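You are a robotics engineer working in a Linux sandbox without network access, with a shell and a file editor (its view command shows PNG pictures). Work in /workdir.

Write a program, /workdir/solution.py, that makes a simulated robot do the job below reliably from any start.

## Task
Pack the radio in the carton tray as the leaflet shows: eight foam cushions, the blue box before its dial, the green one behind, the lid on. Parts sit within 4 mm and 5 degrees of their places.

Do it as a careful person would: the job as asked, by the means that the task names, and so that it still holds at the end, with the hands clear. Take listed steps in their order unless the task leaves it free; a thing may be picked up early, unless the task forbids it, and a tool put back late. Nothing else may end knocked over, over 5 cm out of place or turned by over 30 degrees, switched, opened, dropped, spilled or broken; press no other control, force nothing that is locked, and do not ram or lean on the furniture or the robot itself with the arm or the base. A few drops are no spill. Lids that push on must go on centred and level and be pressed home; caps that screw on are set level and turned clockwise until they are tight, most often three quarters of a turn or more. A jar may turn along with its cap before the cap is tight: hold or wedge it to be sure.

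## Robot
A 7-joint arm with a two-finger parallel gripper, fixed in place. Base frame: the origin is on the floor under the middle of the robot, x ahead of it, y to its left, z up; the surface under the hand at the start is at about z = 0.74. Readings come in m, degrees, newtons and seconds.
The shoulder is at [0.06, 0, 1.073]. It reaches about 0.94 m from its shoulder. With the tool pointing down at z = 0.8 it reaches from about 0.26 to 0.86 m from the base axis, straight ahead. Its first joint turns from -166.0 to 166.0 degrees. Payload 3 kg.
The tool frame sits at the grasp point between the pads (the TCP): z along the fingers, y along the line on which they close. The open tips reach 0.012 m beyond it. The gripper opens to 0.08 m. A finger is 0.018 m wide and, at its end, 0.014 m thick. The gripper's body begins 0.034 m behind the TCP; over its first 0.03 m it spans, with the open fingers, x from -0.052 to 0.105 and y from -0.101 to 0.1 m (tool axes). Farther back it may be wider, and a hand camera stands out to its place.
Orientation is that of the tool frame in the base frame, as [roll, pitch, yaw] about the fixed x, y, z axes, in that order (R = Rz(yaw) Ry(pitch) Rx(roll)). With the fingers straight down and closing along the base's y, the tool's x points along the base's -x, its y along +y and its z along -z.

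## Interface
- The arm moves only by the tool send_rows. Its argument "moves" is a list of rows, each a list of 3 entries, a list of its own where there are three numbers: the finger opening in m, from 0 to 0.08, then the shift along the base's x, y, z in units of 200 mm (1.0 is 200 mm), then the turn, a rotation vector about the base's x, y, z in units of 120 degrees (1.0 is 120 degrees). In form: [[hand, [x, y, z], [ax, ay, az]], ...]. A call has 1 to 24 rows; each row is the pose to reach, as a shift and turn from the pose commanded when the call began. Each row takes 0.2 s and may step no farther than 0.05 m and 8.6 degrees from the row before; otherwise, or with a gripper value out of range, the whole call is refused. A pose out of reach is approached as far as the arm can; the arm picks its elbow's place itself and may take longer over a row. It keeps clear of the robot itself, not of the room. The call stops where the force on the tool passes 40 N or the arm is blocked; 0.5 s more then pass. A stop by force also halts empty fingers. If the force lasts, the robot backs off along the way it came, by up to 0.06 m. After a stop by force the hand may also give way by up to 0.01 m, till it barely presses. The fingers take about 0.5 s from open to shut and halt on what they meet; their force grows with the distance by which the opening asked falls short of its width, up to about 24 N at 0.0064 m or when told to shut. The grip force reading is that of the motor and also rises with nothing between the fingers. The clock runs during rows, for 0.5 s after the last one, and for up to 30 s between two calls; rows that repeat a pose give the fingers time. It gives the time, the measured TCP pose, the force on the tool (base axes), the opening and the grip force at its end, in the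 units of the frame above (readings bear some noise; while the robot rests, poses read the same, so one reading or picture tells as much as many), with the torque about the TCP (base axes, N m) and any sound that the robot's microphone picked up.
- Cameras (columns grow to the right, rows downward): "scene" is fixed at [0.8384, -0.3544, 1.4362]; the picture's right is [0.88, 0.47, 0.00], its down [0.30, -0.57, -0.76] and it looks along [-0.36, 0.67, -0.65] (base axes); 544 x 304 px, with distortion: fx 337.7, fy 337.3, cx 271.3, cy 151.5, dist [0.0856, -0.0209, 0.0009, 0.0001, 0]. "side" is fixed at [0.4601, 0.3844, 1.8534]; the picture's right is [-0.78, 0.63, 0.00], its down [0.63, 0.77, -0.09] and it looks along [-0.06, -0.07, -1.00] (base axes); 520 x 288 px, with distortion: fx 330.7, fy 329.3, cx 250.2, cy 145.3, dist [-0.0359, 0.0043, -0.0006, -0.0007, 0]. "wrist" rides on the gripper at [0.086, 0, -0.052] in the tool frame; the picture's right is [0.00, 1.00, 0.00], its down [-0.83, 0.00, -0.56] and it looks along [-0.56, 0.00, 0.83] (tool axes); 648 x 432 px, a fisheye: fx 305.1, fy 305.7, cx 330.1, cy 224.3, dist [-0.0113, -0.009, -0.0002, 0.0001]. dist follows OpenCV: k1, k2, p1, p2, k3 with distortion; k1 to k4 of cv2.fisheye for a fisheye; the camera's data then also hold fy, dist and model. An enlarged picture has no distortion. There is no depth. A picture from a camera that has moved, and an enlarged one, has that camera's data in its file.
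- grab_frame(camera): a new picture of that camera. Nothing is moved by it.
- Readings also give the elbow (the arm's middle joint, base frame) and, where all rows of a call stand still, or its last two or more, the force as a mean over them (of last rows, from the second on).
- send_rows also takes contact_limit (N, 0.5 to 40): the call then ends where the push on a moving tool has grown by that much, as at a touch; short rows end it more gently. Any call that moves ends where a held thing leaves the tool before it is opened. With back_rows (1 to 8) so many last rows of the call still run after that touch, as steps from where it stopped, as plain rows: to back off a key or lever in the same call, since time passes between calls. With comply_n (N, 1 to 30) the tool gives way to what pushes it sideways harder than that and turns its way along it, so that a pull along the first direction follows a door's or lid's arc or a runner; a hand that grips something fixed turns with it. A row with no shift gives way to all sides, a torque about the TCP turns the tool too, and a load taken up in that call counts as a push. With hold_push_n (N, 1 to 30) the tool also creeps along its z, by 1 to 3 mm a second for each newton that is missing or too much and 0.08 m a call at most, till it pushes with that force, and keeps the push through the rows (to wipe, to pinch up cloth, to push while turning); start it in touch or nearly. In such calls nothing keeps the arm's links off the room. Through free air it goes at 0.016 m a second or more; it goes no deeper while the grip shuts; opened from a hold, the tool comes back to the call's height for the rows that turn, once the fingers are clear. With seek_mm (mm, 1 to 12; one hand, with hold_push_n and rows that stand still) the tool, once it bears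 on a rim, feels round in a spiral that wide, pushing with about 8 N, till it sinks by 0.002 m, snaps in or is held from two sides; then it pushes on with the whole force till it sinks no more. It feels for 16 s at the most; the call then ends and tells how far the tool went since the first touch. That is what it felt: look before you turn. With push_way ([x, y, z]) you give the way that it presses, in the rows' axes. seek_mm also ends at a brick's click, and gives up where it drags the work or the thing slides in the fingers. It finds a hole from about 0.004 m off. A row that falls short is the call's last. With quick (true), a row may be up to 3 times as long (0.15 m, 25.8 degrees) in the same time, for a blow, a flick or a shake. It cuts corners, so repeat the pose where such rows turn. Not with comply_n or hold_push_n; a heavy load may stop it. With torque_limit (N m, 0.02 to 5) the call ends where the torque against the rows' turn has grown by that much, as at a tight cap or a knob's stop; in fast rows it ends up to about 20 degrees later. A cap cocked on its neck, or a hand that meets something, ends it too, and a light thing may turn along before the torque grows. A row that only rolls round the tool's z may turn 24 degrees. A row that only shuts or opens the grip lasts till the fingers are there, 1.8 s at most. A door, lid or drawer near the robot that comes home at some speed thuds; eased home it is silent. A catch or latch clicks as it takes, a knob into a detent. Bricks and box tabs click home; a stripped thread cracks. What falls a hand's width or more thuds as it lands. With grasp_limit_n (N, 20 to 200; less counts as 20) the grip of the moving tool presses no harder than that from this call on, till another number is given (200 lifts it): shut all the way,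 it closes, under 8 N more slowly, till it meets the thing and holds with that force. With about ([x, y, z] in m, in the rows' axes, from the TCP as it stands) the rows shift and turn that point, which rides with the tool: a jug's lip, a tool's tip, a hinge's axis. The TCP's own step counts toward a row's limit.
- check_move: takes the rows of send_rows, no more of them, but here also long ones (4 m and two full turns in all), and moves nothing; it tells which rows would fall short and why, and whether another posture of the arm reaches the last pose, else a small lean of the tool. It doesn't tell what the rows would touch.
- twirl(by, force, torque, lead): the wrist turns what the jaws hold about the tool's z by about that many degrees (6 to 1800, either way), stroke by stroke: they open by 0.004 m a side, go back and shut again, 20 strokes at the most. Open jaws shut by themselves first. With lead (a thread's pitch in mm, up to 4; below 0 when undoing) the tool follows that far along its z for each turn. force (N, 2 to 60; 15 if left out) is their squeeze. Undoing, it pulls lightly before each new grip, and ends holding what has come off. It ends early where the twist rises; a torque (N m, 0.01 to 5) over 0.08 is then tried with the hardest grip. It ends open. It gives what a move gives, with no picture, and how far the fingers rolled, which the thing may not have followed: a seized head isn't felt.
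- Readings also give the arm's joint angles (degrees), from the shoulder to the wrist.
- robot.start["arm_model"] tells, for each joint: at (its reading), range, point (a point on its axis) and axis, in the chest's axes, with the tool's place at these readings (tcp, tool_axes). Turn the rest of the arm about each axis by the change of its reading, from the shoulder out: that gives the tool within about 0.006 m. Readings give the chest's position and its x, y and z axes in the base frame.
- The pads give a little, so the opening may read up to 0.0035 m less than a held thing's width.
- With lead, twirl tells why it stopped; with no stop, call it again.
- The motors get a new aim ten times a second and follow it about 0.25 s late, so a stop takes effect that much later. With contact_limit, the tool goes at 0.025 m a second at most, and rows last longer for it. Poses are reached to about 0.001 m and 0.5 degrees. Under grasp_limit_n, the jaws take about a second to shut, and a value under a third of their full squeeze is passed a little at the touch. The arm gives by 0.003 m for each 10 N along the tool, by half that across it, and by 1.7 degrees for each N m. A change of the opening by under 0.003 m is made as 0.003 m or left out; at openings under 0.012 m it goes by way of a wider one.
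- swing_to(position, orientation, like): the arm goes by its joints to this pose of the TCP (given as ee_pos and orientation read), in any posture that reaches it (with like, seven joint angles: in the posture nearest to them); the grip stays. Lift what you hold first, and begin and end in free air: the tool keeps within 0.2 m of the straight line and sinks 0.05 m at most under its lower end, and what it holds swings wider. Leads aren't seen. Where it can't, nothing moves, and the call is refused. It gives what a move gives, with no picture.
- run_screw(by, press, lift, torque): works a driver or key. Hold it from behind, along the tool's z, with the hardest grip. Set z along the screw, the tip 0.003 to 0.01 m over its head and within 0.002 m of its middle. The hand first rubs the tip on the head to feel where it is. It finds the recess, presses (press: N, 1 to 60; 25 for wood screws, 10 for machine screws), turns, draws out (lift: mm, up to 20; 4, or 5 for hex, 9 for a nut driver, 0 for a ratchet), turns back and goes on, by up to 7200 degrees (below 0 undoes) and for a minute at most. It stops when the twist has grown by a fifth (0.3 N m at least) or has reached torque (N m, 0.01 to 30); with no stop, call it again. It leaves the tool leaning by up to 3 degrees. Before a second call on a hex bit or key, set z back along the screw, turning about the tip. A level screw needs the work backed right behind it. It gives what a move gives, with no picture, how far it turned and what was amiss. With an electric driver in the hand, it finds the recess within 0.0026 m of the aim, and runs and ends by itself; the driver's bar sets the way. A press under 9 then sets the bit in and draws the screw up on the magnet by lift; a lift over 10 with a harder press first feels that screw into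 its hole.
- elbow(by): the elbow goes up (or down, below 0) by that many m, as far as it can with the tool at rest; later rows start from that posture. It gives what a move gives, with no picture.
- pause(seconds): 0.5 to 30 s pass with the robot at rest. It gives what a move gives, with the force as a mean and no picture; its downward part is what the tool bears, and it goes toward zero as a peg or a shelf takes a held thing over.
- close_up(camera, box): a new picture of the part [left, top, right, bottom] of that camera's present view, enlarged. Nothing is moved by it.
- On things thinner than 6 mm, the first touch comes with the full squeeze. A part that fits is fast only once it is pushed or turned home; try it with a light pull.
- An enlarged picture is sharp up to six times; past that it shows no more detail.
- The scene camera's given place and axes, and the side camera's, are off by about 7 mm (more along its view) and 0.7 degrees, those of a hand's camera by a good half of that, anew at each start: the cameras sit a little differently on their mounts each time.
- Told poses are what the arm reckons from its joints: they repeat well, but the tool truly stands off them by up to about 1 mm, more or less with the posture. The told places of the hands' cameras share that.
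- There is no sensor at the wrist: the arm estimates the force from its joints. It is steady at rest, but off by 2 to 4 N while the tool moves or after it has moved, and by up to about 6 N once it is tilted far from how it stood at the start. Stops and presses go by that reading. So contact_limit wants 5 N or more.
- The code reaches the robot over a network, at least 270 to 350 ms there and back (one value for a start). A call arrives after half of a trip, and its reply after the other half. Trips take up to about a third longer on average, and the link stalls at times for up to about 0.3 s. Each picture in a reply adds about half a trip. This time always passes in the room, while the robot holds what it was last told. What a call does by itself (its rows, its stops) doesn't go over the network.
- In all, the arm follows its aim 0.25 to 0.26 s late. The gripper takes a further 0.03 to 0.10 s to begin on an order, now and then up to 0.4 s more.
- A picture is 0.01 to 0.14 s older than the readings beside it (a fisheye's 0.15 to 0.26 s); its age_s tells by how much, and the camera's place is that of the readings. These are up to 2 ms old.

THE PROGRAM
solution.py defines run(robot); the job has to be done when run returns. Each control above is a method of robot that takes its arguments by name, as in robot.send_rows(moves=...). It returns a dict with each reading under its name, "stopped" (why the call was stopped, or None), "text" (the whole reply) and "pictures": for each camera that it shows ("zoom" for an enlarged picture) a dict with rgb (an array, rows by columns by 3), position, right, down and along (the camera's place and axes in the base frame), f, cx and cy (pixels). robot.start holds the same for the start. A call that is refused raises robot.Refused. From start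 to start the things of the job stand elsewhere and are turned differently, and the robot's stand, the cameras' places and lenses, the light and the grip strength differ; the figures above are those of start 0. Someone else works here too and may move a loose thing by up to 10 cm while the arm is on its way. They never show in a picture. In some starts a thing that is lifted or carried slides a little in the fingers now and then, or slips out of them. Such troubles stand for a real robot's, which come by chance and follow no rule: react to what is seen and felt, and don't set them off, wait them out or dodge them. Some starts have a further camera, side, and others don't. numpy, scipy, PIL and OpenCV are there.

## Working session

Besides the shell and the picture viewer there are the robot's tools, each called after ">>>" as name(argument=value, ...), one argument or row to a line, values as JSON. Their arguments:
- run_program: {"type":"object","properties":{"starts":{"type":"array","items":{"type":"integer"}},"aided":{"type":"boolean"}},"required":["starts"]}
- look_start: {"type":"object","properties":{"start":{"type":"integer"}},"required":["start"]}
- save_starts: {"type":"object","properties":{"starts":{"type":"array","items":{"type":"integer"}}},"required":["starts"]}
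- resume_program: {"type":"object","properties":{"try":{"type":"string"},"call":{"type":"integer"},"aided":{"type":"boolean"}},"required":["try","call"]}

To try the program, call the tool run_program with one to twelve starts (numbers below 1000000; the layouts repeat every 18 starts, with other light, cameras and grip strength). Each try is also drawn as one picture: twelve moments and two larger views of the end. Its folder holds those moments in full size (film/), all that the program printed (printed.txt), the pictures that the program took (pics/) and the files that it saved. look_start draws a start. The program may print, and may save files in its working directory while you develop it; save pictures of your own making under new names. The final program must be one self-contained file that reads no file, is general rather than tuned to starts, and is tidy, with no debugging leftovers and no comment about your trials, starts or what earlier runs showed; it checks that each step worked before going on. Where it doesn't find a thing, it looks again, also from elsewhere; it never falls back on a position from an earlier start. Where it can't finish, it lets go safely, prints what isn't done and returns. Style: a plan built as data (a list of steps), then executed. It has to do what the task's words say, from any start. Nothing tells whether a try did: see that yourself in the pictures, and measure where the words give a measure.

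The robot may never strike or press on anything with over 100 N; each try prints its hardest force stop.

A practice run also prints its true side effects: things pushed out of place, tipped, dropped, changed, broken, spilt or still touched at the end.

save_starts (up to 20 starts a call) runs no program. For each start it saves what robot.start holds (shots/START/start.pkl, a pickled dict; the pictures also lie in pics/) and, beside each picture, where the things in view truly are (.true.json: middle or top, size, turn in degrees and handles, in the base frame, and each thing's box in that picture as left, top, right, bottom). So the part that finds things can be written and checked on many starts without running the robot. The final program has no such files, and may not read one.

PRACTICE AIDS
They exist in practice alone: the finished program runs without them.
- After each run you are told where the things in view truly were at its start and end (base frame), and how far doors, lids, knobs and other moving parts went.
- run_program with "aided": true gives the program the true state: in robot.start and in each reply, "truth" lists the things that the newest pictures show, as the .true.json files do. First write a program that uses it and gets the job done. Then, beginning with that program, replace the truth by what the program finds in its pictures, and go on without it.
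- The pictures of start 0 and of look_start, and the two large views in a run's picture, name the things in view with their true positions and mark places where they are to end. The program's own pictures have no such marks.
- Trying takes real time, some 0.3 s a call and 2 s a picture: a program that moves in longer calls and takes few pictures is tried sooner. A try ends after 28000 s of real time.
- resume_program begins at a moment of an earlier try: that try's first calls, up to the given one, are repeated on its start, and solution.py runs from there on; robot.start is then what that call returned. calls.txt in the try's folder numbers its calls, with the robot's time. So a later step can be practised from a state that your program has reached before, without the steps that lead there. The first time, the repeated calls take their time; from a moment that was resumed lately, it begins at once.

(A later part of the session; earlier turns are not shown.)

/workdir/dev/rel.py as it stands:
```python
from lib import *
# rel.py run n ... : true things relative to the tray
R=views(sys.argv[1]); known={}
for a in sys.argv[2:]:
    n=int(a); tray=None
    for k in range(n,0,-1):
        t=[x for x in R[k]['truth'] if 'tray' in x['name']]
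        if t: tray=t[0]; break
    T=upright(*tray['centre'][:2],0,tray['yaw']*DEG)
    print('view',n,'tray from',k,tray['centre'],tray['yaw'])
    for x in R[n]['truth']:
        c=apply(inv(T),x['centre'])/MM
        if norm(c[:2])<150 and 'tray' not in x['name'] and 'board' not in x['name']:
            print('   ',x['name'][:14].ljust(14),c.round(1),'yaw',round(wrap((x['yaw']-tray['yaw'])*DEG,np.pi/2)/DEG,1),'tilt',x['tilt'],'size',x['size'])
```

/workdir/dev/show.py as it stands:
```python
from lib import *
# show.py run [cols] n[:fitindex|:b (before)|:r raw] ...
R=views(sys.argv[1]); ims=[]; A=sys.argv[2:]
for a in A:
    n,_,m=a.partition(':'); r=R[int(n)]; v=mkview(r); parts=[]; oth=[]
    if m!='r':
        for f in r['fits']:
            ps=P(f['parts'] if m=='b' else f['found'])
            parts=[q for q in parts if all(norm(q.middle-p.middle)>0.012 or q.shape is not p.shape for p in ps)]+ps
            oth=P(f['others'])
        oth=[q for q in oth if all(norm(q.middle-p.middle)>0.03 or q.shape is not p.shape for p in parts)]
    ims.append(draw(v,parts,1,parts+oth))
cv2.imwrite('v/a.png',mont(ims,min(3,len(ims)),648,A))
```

```bash
cd /workdir; awk '/DRAGGED/{p=1} p' runs/022_start9/log.txt | cut -c1-160 | tail -16; python dev/rel.py 022_start9 68 72 73 | cut -c1-90; python dev/show.py 022_start13 34 37 42 2>&1 | tail -1; awk '/^\[10[0-9] /,/^\[121 /' runs/022_start13/log.txt | grep -E "see_pack|SEATED" | cut -c1-150
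```

```text
[266 587s]   v70 inspect lidx1 0.74/201 moved [-0.7  0.1 -0.1][-0.1  0.1 -0.1] vs [-1.2  0.5 -0.2] yaw 0.6 tilt 0.2/0
[266 587s]   v70 inspect lidx1 0.74/201 moved [ 0.1  0.1 -0. ][-0.  0.  0.] vs [-1.3  0.5 -0. ] yaw 0.7 tilt 0.0/0
[266 587s] CHOOSE lid (0, 0, 84.7, 0) (0, 'head -110 pitch 0')
[268 592s]   v71 pick lidx1 0.83/119 moved [-0.2 -0.6  0.5][-0.   0.1 -0.1] vs [-0.7  0.7  0.5] yaw 0.6 tilt 0.1/0
[271 597s] fingers 0 -> 16.1 F [ 0.6 -0.7  1.4]
[274 604s]   v72 see_held lidx1 0.76/93 moved [ 0.3 -0.3  0.2][-0.2  0.   0.1]-0 vs [-1.4 -0.4  0.4] yaw 0.1 tilt 0.4/0
[274 604s]   v72 see_held lidx1 0.77/94 moved [ 0.4 -0.3  0.2][-0.2  0.   0.1]-0 vs [-1.5 -0.4  0.4] yaw 0.1 tilt 0.4/0
[276 608s] send_rows STOP row 2: touch [614.5 341.7 904.7] F [0.4, -0.1, -0.2] T [0.19, -0.02, -0.07] w 0.0161 []
[278 610s]   v73 see_held lidx1 0.59/93 moved [-0.3 -0.1  0.1][ 3.3 -0.3  0. ]-0 vs [-1.8  0.5  0.1] yaw 0.4 tilt 3.3/4
[278 610s]   v73 see_held lidx1 0.67/94 moved [ 0.  -0.2 -0.3][ 3.4 -1.3 -0. ]-0 vs [-1.7  0.5  0.6] yaw 0.5 tilt 3.5/4
[280 614s] send_rows STOP row 3: touch [615.4 342.4 890.6] F [-1.4, 0.7, 1.9] T [-0.06, -0.23, 0.04] w 0.0161 []
[280 614s] lower True [-0.7  0.3  1.3][-0.  -0.  -0.1] [-1.4  0.7  1.9]
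[281 616s] fingers 36 -> 36.0 F [-1.4  0.8  1.2]
[283 617s]   v74 is_seated lidx1 0.84/117 moved [-0.5 -1.3  1.4][-0.1  0.   0. ] vs [-1.1  0.7 -0.2] yaw 0.5 tilt 0.1/0
[283 617s] SEATED lid True [-1.2 -1.1  0. ][ 0.   0.  -0.1]
[283 617s] END real 872 cpu 73
view 68 tray from 68 [0.616, 0.34, 0.757] 51.0
    foam cushion c [-70.6  45.8 772. ] yaw 0.0 tilt 0 size [0.056, 0.056, 0.056]
    foam cushion c [ 71.1  47.3 772. ] yaw 0.0 tilt 0 size [0.056, 0.056, 0.056]
    foam cushion c [-70.3 -46.6 772. ] yaw 0.0 tilt 0 size [0.056, 0.056, 0.056]
    foam cushion c [ 71.3 -45.2 772. ] yaw 0.0 tilt 0 size [0.056, 0.056, 0.056]
    foam cushion c [ 72. -46. 842.] yaw 19.0 tilt 90 size [0.056, 0.056, 0.056]
    foam cushion c [-69.1  45.7 842. ] yaw -27.0 tilt 90 size [0.056, 0.056, 0.056]
    foam cushion c [ 70.9  45.9 842. ] yaw 43.0 tilt 90 size [0.056, 0.056, 0.056]
    foam cushion c [-68.8 -45.4 842. ] yaw 39.0 tilt 90 size [0.056, 0.056, 0.056]
    red table radi [  0.8   0.6 815. ] yaw 0.0 tilt 0 size [0.16, 0.11, 0.106]
    blue lead box  [  0.4 -64.  804. ] yaw 1.0 tilt 0 size [0.076, 0.015, 0.12]
    green aerial b [ -0.9  66.2 804. ] yaw 0.0 tilt 0 size [0.076, 0.015, 0.12]
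view 72 tray from 72 [0.616, 0.34, 0.757] 51.0
    foam cushion c [-70.6  45.8 772. ] yaw 0.0 tilt 0 size [0.056, 0.056, 0.056]
    foam cushion c [ 71.1  47.3 772. ] yaw 0.0 tilt 0 size [0.056, 0.056, 0.056]
    foam cushion c [-70.3 -46.6 772. ] yaw 0.0 tilt 0 size [0.056, 0.056, 0.056]
    foam cushion c [ 71.3 -45.2 772. ] yaw 0.0 tilt 0 size [0.056, 0.056, 0.056]
    foam cushion c [ 72. -46. 842.] yaw 19.0 tilt 90 size [0.056, 0.056, 0.056]
    foam cushion c [-69.1  45.7 842. ] yaw -27.0 tilt 90 size [0.056, 0.056, 0.056]
    foam cushion c [ 70.9  45.9 842. ] yaw 43.0 tilt 90 size [0.056, 0.056, 0.056]
    foam cushion c [-68.8 -45.4 842. ] yaw 39.0 tilt 90 size [0.056, 0.056, 0.056]
    red table radi [  0.8   0.6 815. ] yaw 0.0 tilt 0 size [0.16, 0.11, 0.106]
    blue lead box  [  0.4 -64.  804. ] yaw 1.0 tilt 0 size [0.076, 0.015, 0.12]
    green aerial b [ -0.9  66.2 804. ] yaw 0.0 tilt 0 size [0.076, 0.015, 0.12]
    carton lid wit [  0.9   2.  912. ] yaw 0.0 tilt 0 size [0.207, 0.157, 0.048]
view 73 tray from 73 [0.616, 0.34, 0.757] 51.0
    foam cushion c [-70.6  45.8 772. ] yaw 0.0 tilt 0 size [0.056, 0.056, 0.056]
    foam cushion c [ 71.1  47.3 772. ] yaw 0.0 tilt 0 size [0.056, 0.056, 0.056]
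    foam cushion c [-70.3 -46.6 772. ] yaw 0.0 tilt 0 size [0.056, 0.056, 0.056]
    foam cushion c [ 71.3 -45.2 772. ] yaw 0.0 tilt 0 size [0.056, 0.056, 0.056]
    foam cushion c [-69.9  45.  842. ] yaw 42.0 tilt 90 size [0.056, 0.056, 0.056]
    foam cushion c [ 70.9  45.9 842. ] yaw -42.0 tilt 90 size [0.056, 0.056, 0.056]
    foam cushion c [-68.8 -45.4 842. ] yaw 15.0 tilt 90 size [0.056, 0.056, 0.056]
    red table radi [  0.8   0.6 815. ] yaw 0.0 tilt 0 size [0.16, 0.11, 0.106]
    blue lead box  [  0.4 -64.  804. ] yaw 1.0 tilt 0 size [0.076, 0.015, 0.12]
    green aerial b [ -0.9  66.2 804. ] yaw 0.0 tilt 0 size [0.076, 0.015, 0.12]
    carton lid wit [  1.4  -0.1 913. ] yaw 0.0 tilt 4 size [0.207, 0.157, 0.048]
[103 225s]   v32 see_pack trayx4 0.68/404 moved [ 3.2  0.7 -0.2][-0.2  0.2 -0.5]0 vs [ 2.8  2.1 -0.4] yaw -0.3 tilt 0.3/0
[109 234s]   v33 see_pack trayx4 0.72/426 moved [ 0.   0.1 -0.4][-0.3  0.1  0.1]0 vs [ 2.8  2.1 -0.6] yaw -0.2 tilt 0.3/0
[109 234s] SEATED low True [ 0.4 -2.5  0. ][0.  0.  0.3]
[119 255s]   v36 see_pack trayx5 0.73/139 moved [-0.3  0.3 -0.2][ 0.  -0.1 -0. ]0 vs [ 2.4  2.1 -0.4] yaw -0.2 tilt 0.1/0
```

View /workdir/v/a.png

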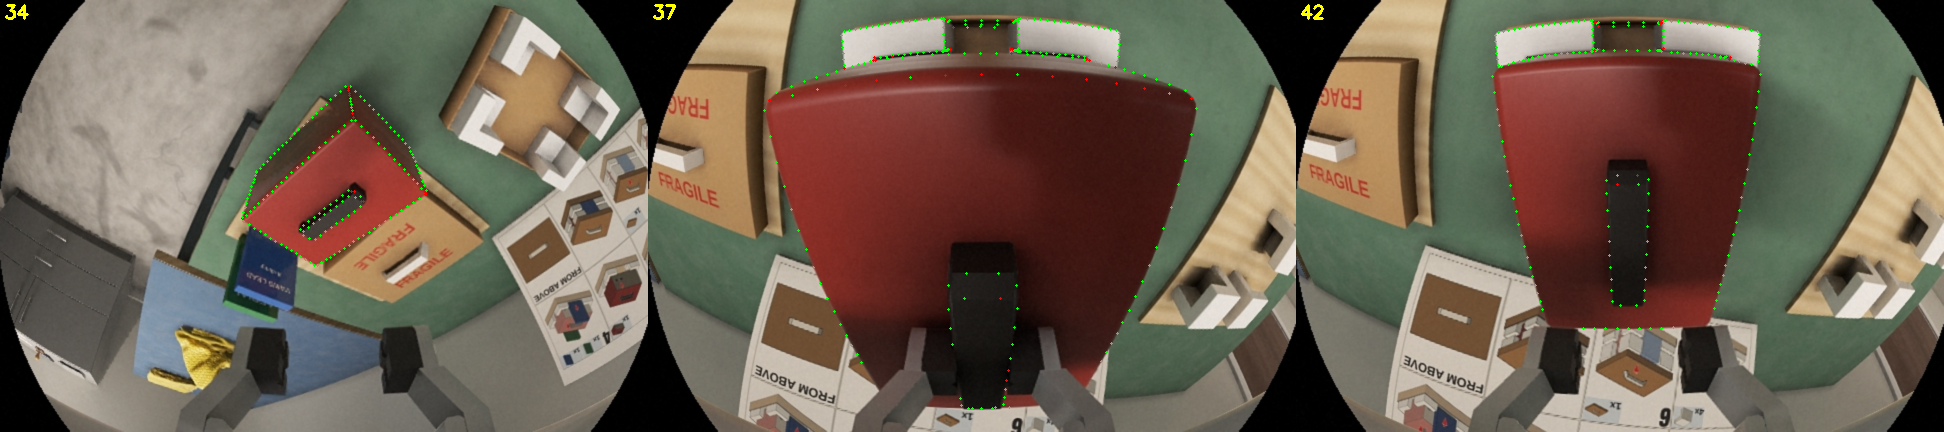

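```bash
cd /workdir; cat > solution.py <<'E'
import numpy as np
def run(robot):
    p0=np.array(robot.start['ee_pos'])
    def cap():
        T=robot.grab_frame(camera='wrist')['truth']
        x=min([x for x in T if 'cap' in x['name']],key=lambda x:np.linalg.norm(np.array(x['centre'])-p0))
        return x['centre'],x['yaw'],x['tilt']
    def rows(ops,z=0,**k):
        r=robot.send_rows(moves=[[o,[0,0,z],[0,0,0]] for o in ops],**k)
        return (r['stopped'] or '')[:45],r['gripper_width'],r['gripper_force'],r['contact_force']
    print(cap())
    for name,ops in [('steps',[.022,.019,.016,.013]),('direct13',[.013]),('steps0',[.022,.019,.016,.013,0]),('shut',[0]),('shut',[0])]:
        print(name,rows(ops),cap()); rows([.032]); robot.pause(seconds=1); print('   open',cap())
    print('limit',rows([0],grasp_limit_n=20),cap()); rows([.032]); robot.pause(seconds=1); print('   open',cap())
E
```

```text
(no output)
```

>>> resume_program(
  try="022_start24",
  call=37,
  aided=true,
)

```text
start 24: the program ran to its end; ended at 136 s after 31 calls; force stops 0; side effects: none; picture: runs/023_start24/film.png
truly, at the start (base frame, m): shallow carton tray middle [0.46, 0.366, 0.757], turned -88.0 degrees; foam cushion cap middle [0.093, 0.628, 0.777], turned -49.0 degrees; foam cushion cap middle [0.153, 0.559, 0.777], turned 41.0 degrees; foam cushion cap middle [0.213, 0.49, 0.777], turned 131.0 degrees; foam cushion cap middle [0.289, 0.555, 0.777], turned -139.0 degrees; foam cushion cap middle [0.228, 0.625, 0.777], turned 173.0 degrees; foam cushion cap middle [0.168, 0.694, 0.777], turned -93.0 degrees; foam cushion cap middle [0.304, 0.69, 0.777], turned -1.0 degrees; foam cushion cap middle [0.364, 0.621, 0.777], turned 85.0 degrees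; red table radio middle [0.59, 0.133, 0.802], turned -61.0 degrees; blue lead box middle [0.677, 0.034, 0.811], turned 39.0 degrees; green aerial box middle [0.704, 0.0, 0.811], turned 39.0 degrees; carton lid with a handle middle [0.766, 0.21, 0.773], turned -51.0 degrees; board for foam cushions middle [0.243, 0.638, 0.744], turned -49.0 degrees
truly, at the end (base frame, m): shallow carton tray middle [0.46, 0.366, 0.757], turned -88.0 degrees; foam cushion cap middle [0.093, 0.628, 0.777], turned -49.0 degrees; foam cushion cap middle [0.153, 0.559, 0.777], turned 41.0 degrees; foam cushion cap middle [0.213, 0.49, 0.777], turned 131.0 degrees; foam cushion cap middle [0.286, 0.554, 0.777], turned -139.0 degrees; foam cushion cap middle [0.228, 0.625, 0.777], turned 173.0 degrees; foam cushion cap middle [0.168, 0.694, 0.777], turned -93.0 degrees; foam cushion cap middle [0.304, 0.69, 0.777], turned -1.0 degrees; foam cushion cap middle [0.364, 0.621, 0.777], turned 85.0 degrees; red table radio middle [0.59, 0.133, 0.802], turned -61.0 degrees; blue lead box middle [0.677, 0.034, 0.811], turned 39.0 degrees; green aerial box middle [0.704, 0.0, 0.811], turned 39.0 degrees; carton lid with a handle middle [0.766, 0.21, 0.773], turned -51.0 degrees; board for foam cushions middle [0.243, 0.638, 0.744], turned -49.0 degrees; leaflet for the packed radio middle [0.679, 0.624, 0.873], turned -45.0 degrees
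([0.289, 0.555, 0.777], -139.0, 0)
steps ('', 0.0134, 13.5, [0.7, -1.7, 0.0]) ([0.288, 0.555, 0.777], -138.0, 0)
   open ([0.288, 0.555, 0.777], -139.0, 0)
direct13 ('', 0.0139, 5.3, [0.3, -1.7, 0.2]) ([0.288, 0.555, 0.777], -139.0, 1)
   open ([0.287, 0.555, 0.777], -139.0, 0)
steps0 ('', 0.0082, 31.3, [0.2, -1.9, 0.4]) ([0.287, 0.554, 0.778], -139.0, 1)
   open ([0.287, 0.555, 0.777], -139.0, 0)
shut ('', 0.0082, 41.1, [0.2, -1.4, 0.2]) ([0.288, 0.555, 0.782], -139.0, 1)
   open ([0.288, 0.555, 0.777], -139.0, 0)
shut ('', 0.0077, 41.0, [0.2, -1.7, 0.0]) ([0.288, 0.555, 0.778], -139.0, 1)
   open ([0.287, 0.555, 0.777], -139.0, 0)
limit ('', 0.0134, 13.8, [0.2, -1.5, 0.2]) ([0.287, 0.554, 0.778], -139.0, 1)
   open ([0.286, 0.554, 0.777], -139.0, 0)
```

```bash
cd /workdir && cat build.sh && wc -l src/*.py dev/*.py && cat src/10_base.py src/20_shapes.py src/30_vision.py
```

```text
#!/bin/bash
cd /workdir; cat src/*.py > solution.py
[ "$1" != final ] && cat dev/hook.py >> solution.py
[ -n "$2" ] && cat $2 >> solution.py
python -c "import ast;ast.parse(open('solution.py').read())" && wc -l solution.py
   98 src/10_base.py
   95 src/20_shapes.py
  250 src/30_vision.py
  115 src/40_arm.py
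  201 src/50_scene.py
  294 src/60_steps.py
   27 dev/col.py
   13 dev/dial.py
   65 dev/geo.py
   17 dev/held.py
   20 dev/held2.py
  106 dev/hook.py
    9 dev/leaf.py
   47 dev/lib.py
   11 dev/m2.py
   55 dev/measure.py
   35 dev/mini.py
   14 dev/mont.py
   14 dev/rel.py
   13 dev/show.py
    8 dev/showset.py
   17 dev/t1.py
   18 dev/t2.py
    5 dev/t3.py
   19 dev/t4.py
   15 dev/t5.py
    8 dev/t6.py
   16 dev/t7.py
   15 dev/t8.py
   15 dev/t9.py
   28 dev/x1.py
   42 dev/x2.py
 1705 total
"""Packs the radio in its carton tray: cushions, radio, boxes, cushions, lid.

Every part is found in the wrist camera's pictures by fitting the edges of a block model to it.
Poses are 4 x 4 matrices; lengths are in metres and angles in radians.
"""
import itertools
from collections import namedtuple
from dataclasses import dataclass

import cv2
import numpy as np
from numpy.linalg import inv, norm
from scipy.optimize import least_squares
from scipy.spatial.transform import Rotation

MM = 0.001
DEG = np.pi / 180
TABLE_Z = 0.74


class Trouble(Exception):
    """A step can't be finished."""


# ---------------------------------------------------------------- geometry

def pose(shift=(0, 0, 0), turn=(0, 0, 0)):
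    matrix = np.eye(4)
    matrix[:3, :3] = Rotation.from_rotvec(turn).as_matrix()
    matrix[:3, 3] = shift
    return matrix


def upright(x, y, z, yaw=0.0):
    return pose((x, y, z), (0, 0, yaw))


def raised(frame, height):
    return pose((0, 0, height)) @ frame


def levelled(frame, height):
    return upright(*frame[:2, 3], height, yaw_of(frame))


def motion(frame, change):
    """What a change along the frame's axes (shift, turn and a stretch along y) does in the base frame."""
    return frame @ pose(change[:3], change[3:6]) @ np.diag([1, 1 + change[6], 1, 1]) @ inv(frame)


def apply(frame, points):
    return np.asarray(points) @ frame[:3, :3].T + frame[:3, 3]


def turn_of(frame):
    return Rotation.from_matrix(frame[:3, :3]).as_rotvec()


def yaw_of(frame):
    return np.arctan2(frame[1, 0] - frame[0, 1], frame[0, 0] + frame[1, 1])


def lean_of(frame):
    return np.arccos(min(abs(frame[2, 2]), 1.0))


def wrap(angle, period=2 * np.pi):
    return (angle + period / 2) % period - period / 2


def unit(vectors):
    return vectors / (norm(vectors, axis=-1, keepdims=True) + 1e-12)


def block(x0, x1, y0, y1, z0, z1):
    """The lower and upper corner of a block whose bounds are given in millimetres."""
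    return np.sort([[x0, y0, z0], [x1, y1, z1]], axis=0) * MM


def slab(length, width, z0, z1):
    return block(-length / 2, length / 2, -width / 2, width / 2, z0, z1)


def inside(points, blocks):
    points = points[..., None, :]
    return ((points > blocks[:, 0]) & (points < blocks[:, 1])).all(axis=-1).any(axis=-1)


def blocked(points, eye, blocks):
    """Tells for each point whether one of the blocks lies between it and the eye."""
    rays = (eye - points + 1e-9)[:, None]
    first = (blocks[:, 0] - points[:, None]) / rays
    second = (blocks[:, 1] - points[:, None]) / rays
    enter = np.minimum(first, second).max(axis=2)
    leave = np.maximum(first, second).min(axis=2)
    return ((leave > np.maximum(enter, 0)) & (enter < 1)).any(axis=1)


# ---------------------------------------------------------------- the parts

Edges = namedtuple("Edges", "points along first second convex")


def edges_of(blocks, spacing):
    """Points on the edges of joined blocks, with each edge's direction and its two faces' normals."""
    quadrants = np.array(list(itertools.product((-1, 1), repeat=2)))
    found = []
    for (low, high), axis, corner in itertools.product(blocks, range(3), quadrants):
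        axes = np.roll(np.eye(3), -axis, axis=0)
        count = int((high - low)[axis] / min(spacing, norm(high - low) / 8))
        for number in range(count):
            point = low + (high - low) * (0.5 + np.r_[(number + 0.5) / count - 0.5, corner / 2] @ axes)
            solid = inside(point + 0.1 * MM * quadrants @ axes[1:], blocks)
            if solid.sum() in (1, 3):
                convex = solid.sum() == 1
                outward = -quadrants[solid][0] if convex else quadrants[~solid][0]
                found.append((point, axes[0], outward[0] * axes[1], outward[1] * axes[2], convex))
    return Edges(*map(np.array, zip(*found)))


class Shape:
    """A kind of part: blocks in a frame whose origin is in the middle of its underside.

    Its colour is a range of log(red / green) and one of log(blue / green). It looks the same from above
    after a turn by its period.
    """

    def __init__(self, name, blocks, colour, rounding=0.4, period=180, handle=()):
        self.name = name
        self.blocks = np.array([*blocks, *handle])
        self.size = np.ptp(np.concatenate(blocks), axis=0)
        self.colour = np.array(colour).T
        self.period = period * DEG
        self.edges = edges_of(self.blocks, norm(self.size) / 30)
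        shares = np.array(list(itertools.product(np.linspace(0.15, 0.85, 5), np.linspace(0.2, 0.8, 3), [1])))
        self.skin = np.concatenate([low + (high - low) * shares + (0, 0, 0.2 * MM) for low, high in blocks])
        self.rounding = np.where(self.edges.points[:, 2] < self.size[2] + MM, rounding * MM, 0) * self.edges.convex


def cap_blocks(plate, walls):
    return [slab(56, 56, *plate), block(-28, -10, -28, 28, *walls), block(-10, 28, -28, -10, *walls)]


def tray_blocks(length, width, wall, height):
    x, y = length / 2 - wall, width / 2 - wall
    ends = [block(side * x, side * length / 2, -width / 2, width / 2, 3.7, height) for side in (-1, 1)]
    sides = [block(-x, x, side * y, side * width / 2, 3.7, height) for side in (-1, 1)]
    return [slab(length, width, 0, 3.7)] + ends + sides


CARTON = ((0.08, 0.4), (-0.6, -0.17))
FOAM = ((-0.07, 0.07), (-0.1, 0.06))
TRAY = Shape("tray", tray_blocks(204, 154, 2.7, 33.6), CARTON)
LOW_CAP = Shape("cushion that opens upward", cap_blocks((0, 18), (18, 56)), FOAM, rounding=1.7, period=360)
HIGH_CAP = Shape("cushion that opens downward", cap_blocks((38, 56), (0, 38)), FOAM, rounding=1.7, period=90)
RADIO = Shape("radio", [slab(160, 110, 0, 90)], ((0.35, 1.6), (-0.3, 0.1)), rounding=5, handle=[slab(68, 16, 98, 106.4)])
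BLUE_BOX = Shape("blue box", [slab(76, 15, 0, 120)], ((-1.4, -0.1), (0.15, 1.2)), rounding=1)
GREEN_BOX = Shape("green box", [slab(76, 15, 0, 120)], ((-1.3, -0.33), (-0.9, -0.14)), rounding=1)
LID = Shape("lid", [slab(207, 157, 0, 26)], CARTON,
            handle=[slab(72, 16.5, 40, 48), *(block(side * 36, side * 44.5, -8, 8, 26, 26.3) for side in (-1, 1))])
RACK = Shape("rack", [slab(76, 40, 0, 22)], CARTON)
CAPS = (LOW_CAP, HIGH_CAP)
BOXES = (BLUE_BOX, GREEN_BOX)


@dataclass(eq=False)
class Part:
    shape: Shape
    pose: np.ndarray

    @property
    def middle(self):
        return apply(self.pose, (0, 0, self.shape.size[2] / 2))


def moved(parts, move):
    return [Part(part.shape, move @ part.pose) for part in parts]


def touches(points, parts, aside, above):
    """Whether a point is in or under one of the parts, grown by these margins."""
    growth = [(-aside, -aside, -1), (aside, aside, above)]
    return any(inside(apply(inv(part.pose), points), part.shape.blocks + growth).any() for part in parts)


def hand_blocks(opening):
    """Both fingers, the gripper's body and the camera, in the tool's frame."""
    half = opening / MM / 2
    tips = [block(-9.5, 9.5, side * half, side * (half + 14), -10, 12) for side in (-1, 1)]
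    roots = [block(-11, 11, side * half, side * (half + 27), -34, -10) for side in (-1, 1)]
    return np.array(tips + roots + [block(-52, 35, -102, 102, -100, -34), block(35, 105, -22, 22, -100, -34)])


# ---------------------------------------------------------------- seeing

Sight = namedtuple("Sight", "points pixels normals blur")
Fit = namedtuple("Fit", "parts score count change", defaults=[None])
BLURS = (4.0, 2.0, 1.0)
FEWEST_POINTS = 12


def freedom(shift, turn, stretch=1e-5):
    """How far a pose may be off: millimetres along and degrees about each axis, and a share of its width."""
    return np.r_[np.multiply(shift, MM), np.multiply(turn, DEG), stretch]


def sample(image, pixels):
    places = pixels.reshape(-1, pixels.shape[-2], 2).astype(np.float32)
    values = cv2.remap(image, places, None, cv2.INTER_LINEAR, borderMode=cv2.BORDER_REPLICATE)
    return values.reshape(pixels.shape[:-1] + image.shape[2:])


def doubled(normals):
    """Directions at twice their angle, so that opposite ones are alike."""
    return np.stack([normals[..., 0] ** 2 - normals[..., 1] ** 2, 2 * normals[..., 0] * normals[..., 1]], axis=-1)


def hue_of(rgb):
    logs = np.log(rgb + 12)
    return logs[..., [0, 2]] - logs[..., [1]]


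def likeness(rgb, shape):
    """1 where the colour is the shape's, falling to 0 for other colours."""
    hue = hue_of(rgb)
    return np.clip(1 - norm(hue - np.clip(hue, *shape.colour), axis=-1) / 0.06, 0, 1).astype(np.float32)


def grain_of(rgb):
    """The doubled normal of the edge at each pixel: of length 1 at a clear edge, short in a plain area."""
    layers = np.dstack([np.log(rgb.mean(axis=2) + 30), 1.5 * hue_of(cv2.GaussianBlur(rgb, None, 0.8))])
    slopes = np.stack([cv2.Sobel(layers, -1, 1, 0), cv2.Sobel(layers, -1, 0, 1)], axis=-1) / 8
    return doubled(slopes).sum(axis=2) / ((slopes ** 2).sum(axis=(2, 3))[..., None] + 0.015 ** 2)


def told_pose(picture):
    axes = np.column_stack([picture["right"], picture["down"], picture["along"]])
    return pose(picture["position"], Rotation.from_matrix(axes).as_rotvec())


class View:
    """A picture of the wrist camera, which is told to sit at mount on the tool and is off that by skew."""

    def __init__(self, picture, opening, mount, skew):
        self.rgb = cv2.GaussianBlur(picture["rgb"].astype(np.float32), None, 0.6)
        self.focus = np.array([picture["f"], picture["fy"]])
        self.centre = np.array([picture["cx"], picture["cy"]])
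        self.bend = np.r_[picture["dist"][3::-1], 1]
        self.told = told_pose(picture)
        self.camera = self.told @ skew
        self.tool = self.told @ inv(mount)
        self.hand = hand_blocks(opening)[:-1]
        grain = grain_of(self.rgb)
        self.grain = {blur: cv2.GaussianBlur(grain, None, blur) for blur in BLURS}

    def project(self, points, camera=None):
        local = apply(inv(self.camera if camera is None else camera), points)
        angle = np.arctan2(norm(local[..., :2], axis=-1), local[..., 2]).clip(max=1.3)
        return self.centre + self.focus * unit(local[..., :2]) * (angle * np.polyval(self.bend, angle ** 2))[..., None]

    def shows(self, points, parts=()):
        """Which points are in the picture, hidden neither by the hand nor by one of the parts."""
        pixels = self.project(points)
        shown = ((pixels > 4) & (pixels < np.subtract(self.rgb.shape[1::-1], 5))).all(axis=1)
        shown &= norm((pixels - self.centre) / self.focus, axis=1) < 56 * DEG
        for frame, blocks in [(self.tool, self.hand)] + [(part.pose, part.shape.blocks) for part in parts]:
            back = inv(frame)
            shown[shown] = ~blocked(apply(back, points[shown]), apply(back, self.camera[:3, 3]), blocks)
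        return shown

    def edges(self, part, everything):
        """The part's edge points that are in view; a rounded edge is seen where the line of sight grazes it."""
        points, along, first, second, convex = part.shape.edges
        rays = apply(inv(part.pose), self.camera[:3, 3]) - points
        facing = np.column_stack([(unit(rays) * first).sum(axis=1), (unit(rays) * second).sum(axis=1)])
        outline = convex & (facing.prod(axis=1) < 0)
        outward = unit(np.where(outline[:, None], abs(facing[:, 1:]) * first + abs(facing[:, :1]) * second,
                                first + second))
        seen = outline | (facing.min(axis=1) > 0.05)
        seen &= self.shows(apply(part.pose, points + 0.2 * MM * (first + second)), everything)
        points = apply(part.pose, points + part.shape.rounding[:, None] * (outward - first - second))[seen]
        pixels = self.project(points)
        ways = unit(self.project(points + MM * along[seen] @ part.pose[:3, :3].T) - pixels)
        blur = 0.5 * part.shape.rounding * ~outline * self.focus[0] / norm(rays, axis=1)
        return Sight(points, pixels, ways[:, ::-1] * (1, -1), blur[seen])

    def sight(self, parts, others):
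        return Sight(*map(np.concatenate, zip(*[self.edges(part, [*parts, *others]) for part in parts])))

    def agreement(self, sight, blur=BLURS[-1], shifts=0):
        """For each point, how well the picture has an edge there that runs the right way."""
        return (sample(self.grain[blur], sight.pixels + shifts) * doubled(sight.normals)).sum(axis=-1)

    def snap(self, sight, reach):
        """Moves the sight's pixels across their edges onto the picture's; drops those that meet none."""
        steps = np.arange(-reach - 1, reach + 1.1, 0.5)
        across = sight.pixels[:, None] + steps[:, None] * sight.normals[:, None]
        ways = sight.normals[:, None, ::-1] * (1, -1)
        lines = np.mean([sample(self.rgb, across + side * ways) for side in (-3, -1.5, 0, 1.5, 3)], axis=0)
        slope = norm(lines[:, 2:] - lines[:, :-2], axis=-1) / (norm(lines.mean(axis=1), axis=-1)[:, None] + 50)
        before, here, after = slope[:, :-2], slope[:, 1:-1], slope[:, 2:]
        peaks = ((here >= before) & (here > after)) * here * np.exp(-2 * (steps[2:-2] / reach) ** 2)
        best = np.arange(len(peaks)), peaks.argmax(axis=1)
        offsets = steps[2:-2][best[1]] + 0.25 * ((after - before) / (abs(2 * here - before - after) + 1e-9))[best]
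        met = peaks[best] > 0.01
        blur = np.hypot(sight.blur, 0.03 / (here[best] + 1e-9))
        return Sight(sight.points[met], (sight.pixels + offsets[:, None] * sight.normals)[met],
                     sight.normals[met], blur[met])

    def misfit(self, sight, move, camera=None):
        gaps = self.project(apply(move, sight.points), camera) - sight.pixels
        return (gaps * sight.normals).sum(axis=1) / np.hypot(0.8, sight.blur)


def best_change(errors, spread, first):
    """The change, expected to be of about the size of spread, that makes all errors but the stray ones small."""
    def costs(scaled):
        gaps = errors(scaled * spread)
        return np.r_[np.sign(gaps) * np.sqrt(np.log1p(gaps ** 2)), scaled]

    return least_squares(costs, first / spread, xtol=1e-4, ftol=1e-4, max_nfev=25).x * spread


def search(view, sight, spread, frame):
    """Tries many changes of pose, ever closer to those that agree best with the picture."""
    slopes = 10 * np.array([view.project(apply(motion(frame, change), sight.points)) - sight.pixels
                            for change in np.diag(spread / 10)])
    pixels_moved = np.sqrt(((slopes * sight.normals).sum(axis=2) ** 2).mean(axis=1)) + 1e-6
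    random = np.random.default_rng(0)
    tries = np.vstack([0 * spread, random.normal(size=(1500, len(spread)))])
    for blur in np.repeat(BLURS, 2):
        scores = view.agreement(sight, blur, np.tensordot(tries, slopes, 1)).mean(axis=1)
        best = tries[np.argsort(0.003 * (tries ** 2).sum(axis=1) - scores)[:30]]
        jitter = random.normal(size=(600, len(spread))) * np.minimum(0.6 * blur / pixels_moved, 0.4)
        tries = np.vstack([best, np.repeat(best, 20, axis=0) + jitter])
    return best[0] * spread


def judge(view, parts, others):
    """Scores parts where they are taken to be, from 0 to 1, by their edges and their upper faces' colour."""
    sight = view.sight(parts, others)
    if len(sight.points) < FEWEST_POINTS:
        return Fit(parts, 0.0, 0)
    colours = []
    for part in parts:
        skin = apply(part.pose, part.shape.skin)
        colours.extend(likeness(sample(view.rgb, view.project(skin)), part.shape)[view.shows(skin, [*parts, *others])])
    colour = min(np.mean(colours) / 0.6, 1) if len(colours) > 3 else 1
    return Fit(parts, view.agreement(sight).mean() * colour, len(sight.points))


def evidence(found):
    """Grows with each edge point that the picture bears out and falls with each that it doesn't."""
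    return (found.score - 0.35) * found.count


def fit(view, parts, others, spread, frame=None):
    """Moves the parts, as one body and by about spread along the frame's axes, to where the picture has them."""
    frame = parts[0].pose if frame is None else frame
    change = 0 * spread
    for reach in (None, 4, 3, 2):
        move = motion(frame, change)
        sight = view.sight(moved(parts, move), others)
        if len(sight.points) < FEWEST_POINTS:
            break
        if reach is None:
            change = search(view, sight, spread, frame)
        else:
            sight = view.snap(sight, reach)
            change = best_change(lambda new: view.misfit(sight, motion(frame, new) @ inv(move)), spread, change)
    return judge(view, moved(parts, motion(frame, change)), others)._replace(change=change)


def guises(part):
    """What else a part with this outline could be: a cushion may open up or down, towards any corner."""
    if part.shape not in CAPS:
        return [part]
    return [Part(shape, part.pose @ upright(0, 0, 0, quarter * 90 * DEG)) for shape in CAPS for quarter in range(4)]


def recognise(view, part, others, spread):
    """Fits a loose part, then takes the guise that the picture bears out best."""
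    found = fit(view, [part], others, spread)
    likeliest = sorted(guises(found.parts[0]), key=lambda guise: -evidence(judge(view, [guise], others)))
    return max([fit(view, [guise], others, spread / 3) for guise in likeliest[:2]], key=evidence)


def spot(view, shape, count):
    """Likely poses of such a part on the table, found by its top face in a picture redrawn as from above."""
    step = max(shape.size[0] / 45, 2 * MM)
    level = TABLE_Z + 5 * MM + shape.size[2]
    eye, along = view.camera[:3, 3], view.camera[:3, 2]
    extent = np.arange(-1.1, 1.1, step / (eye[2] - level)) * (eye[2] - level)
    x, y = np.meshgrid(*[extent + eye[axis] + along[axis] * (eye[2] - level) for axis in (0, 1)])
    places = np.dstack([x, y, np.full_like(x, level)])
    blurred = cv2.GaussianBlur(view.rgb, None, 0.3 * step * view.focus[0] / (eye[2] - level))
    above = sample(blurred, view.project(places))
    shown = view.shows(places.reshape(-1, 3)).reshape(x.shape).astype(np.float32)
    grain = cv2.GaussianBlur(grain_of(above), None, 1.0) * shown[..., None]
    layers = [grain[..., 0], grain[..., 1], likeness(above, shape) * shown]

    outline = abs(shape.edges.points[:, 2] - shape.size[2]) < 0.5 * MM
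    radius = int(norm(shape.size[:2]) / 2 / step) + 1
    cells = np.dstack([*np.meshgrid(*[np.arange(-radius, radius + 1) * step] * 2), np.zeros((2 * radius + 1,) * 2)])
    yaws = np.arange(0, shape.period, 6 * DEG)
    scores = []
    for yaw in yaws:
        turn = upright(0, 0, 0, yaw)
        columns, rows = (apply(turn, shape.edges.points[outline])[:, :2] / step + radius).round().astype(int).T
        rim = np.zeros(cells.shape[:2] + (2,))
        np.add.at(rim, (rows, columns), -doubled(apply(turn, shape.edges.along[outline])) / outline.sum())
        face = (abs(apply(inv(turn), cells)[..., :2]) < shape.size[:2] / 2 - step).all(axis=-1)
        first, second, colour = (cv2.filter2D(layer, -1, kernel, borderType=cv2.BORDER_CONSTANT)
                                 for layer, kernel in zip(layers, (rim[..., 0], rim[..., 1], face / face.sum())))
        scores.append((first + second) * colour)
    best, best_yaw = np.max(scores, axis=0), yaws[np.argmax(scores, axis=0)]
    poses = []
    while len(poses) < count and best.max() > 0.12:
        peak = np.unravel_index(best.argmax(), best.shape)
        poses.append(upright(x[peak], y[peak], level - shape.size[2], best_yaw[peak]))
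        best[np.hypot(x - x[peak], y - y[peak]) < 0.4 * shape.size[1]] = 0
    return poses


def calibrate(views, tray):
    """The camera's skew on its mount that makes views of the tray from several sides agree."""
    sights = []
    for view in views:
        found = fit(view, [tray], [], freedom((5, 5, 4), (0.5, 0.5, 1.5)))
        if found.score > 0.6:
            sights.append((view, view.snap(view.sight(found.parts, []), 2), inv(found.parts[0].pose)))
    if len(sights) < 4:
        return None
    level = upright(*tray.pose[:2, 3], TABLE_Z, yaw_of(tray.pose))

    def errors(change):
        skew, tray_pose = pose(change[:3], change[3:6]), level @ upright(*change[6:8], 0, change[8])
        return np.concatenate([view.misfit(sight, tray_pose @ back, view.told @ skew) for view, sight, back in sights])

    change = best_change(errors, np.r_[freedom((4, 4, 6), (0.5, 0.5, 0.5))[:6], 0.01, 0.01, 3 * DEG], np.zeros(9))
    return pose(change[:3], change[3:6]) if np.median(abs(errors(change))) < 0.8 else None
```

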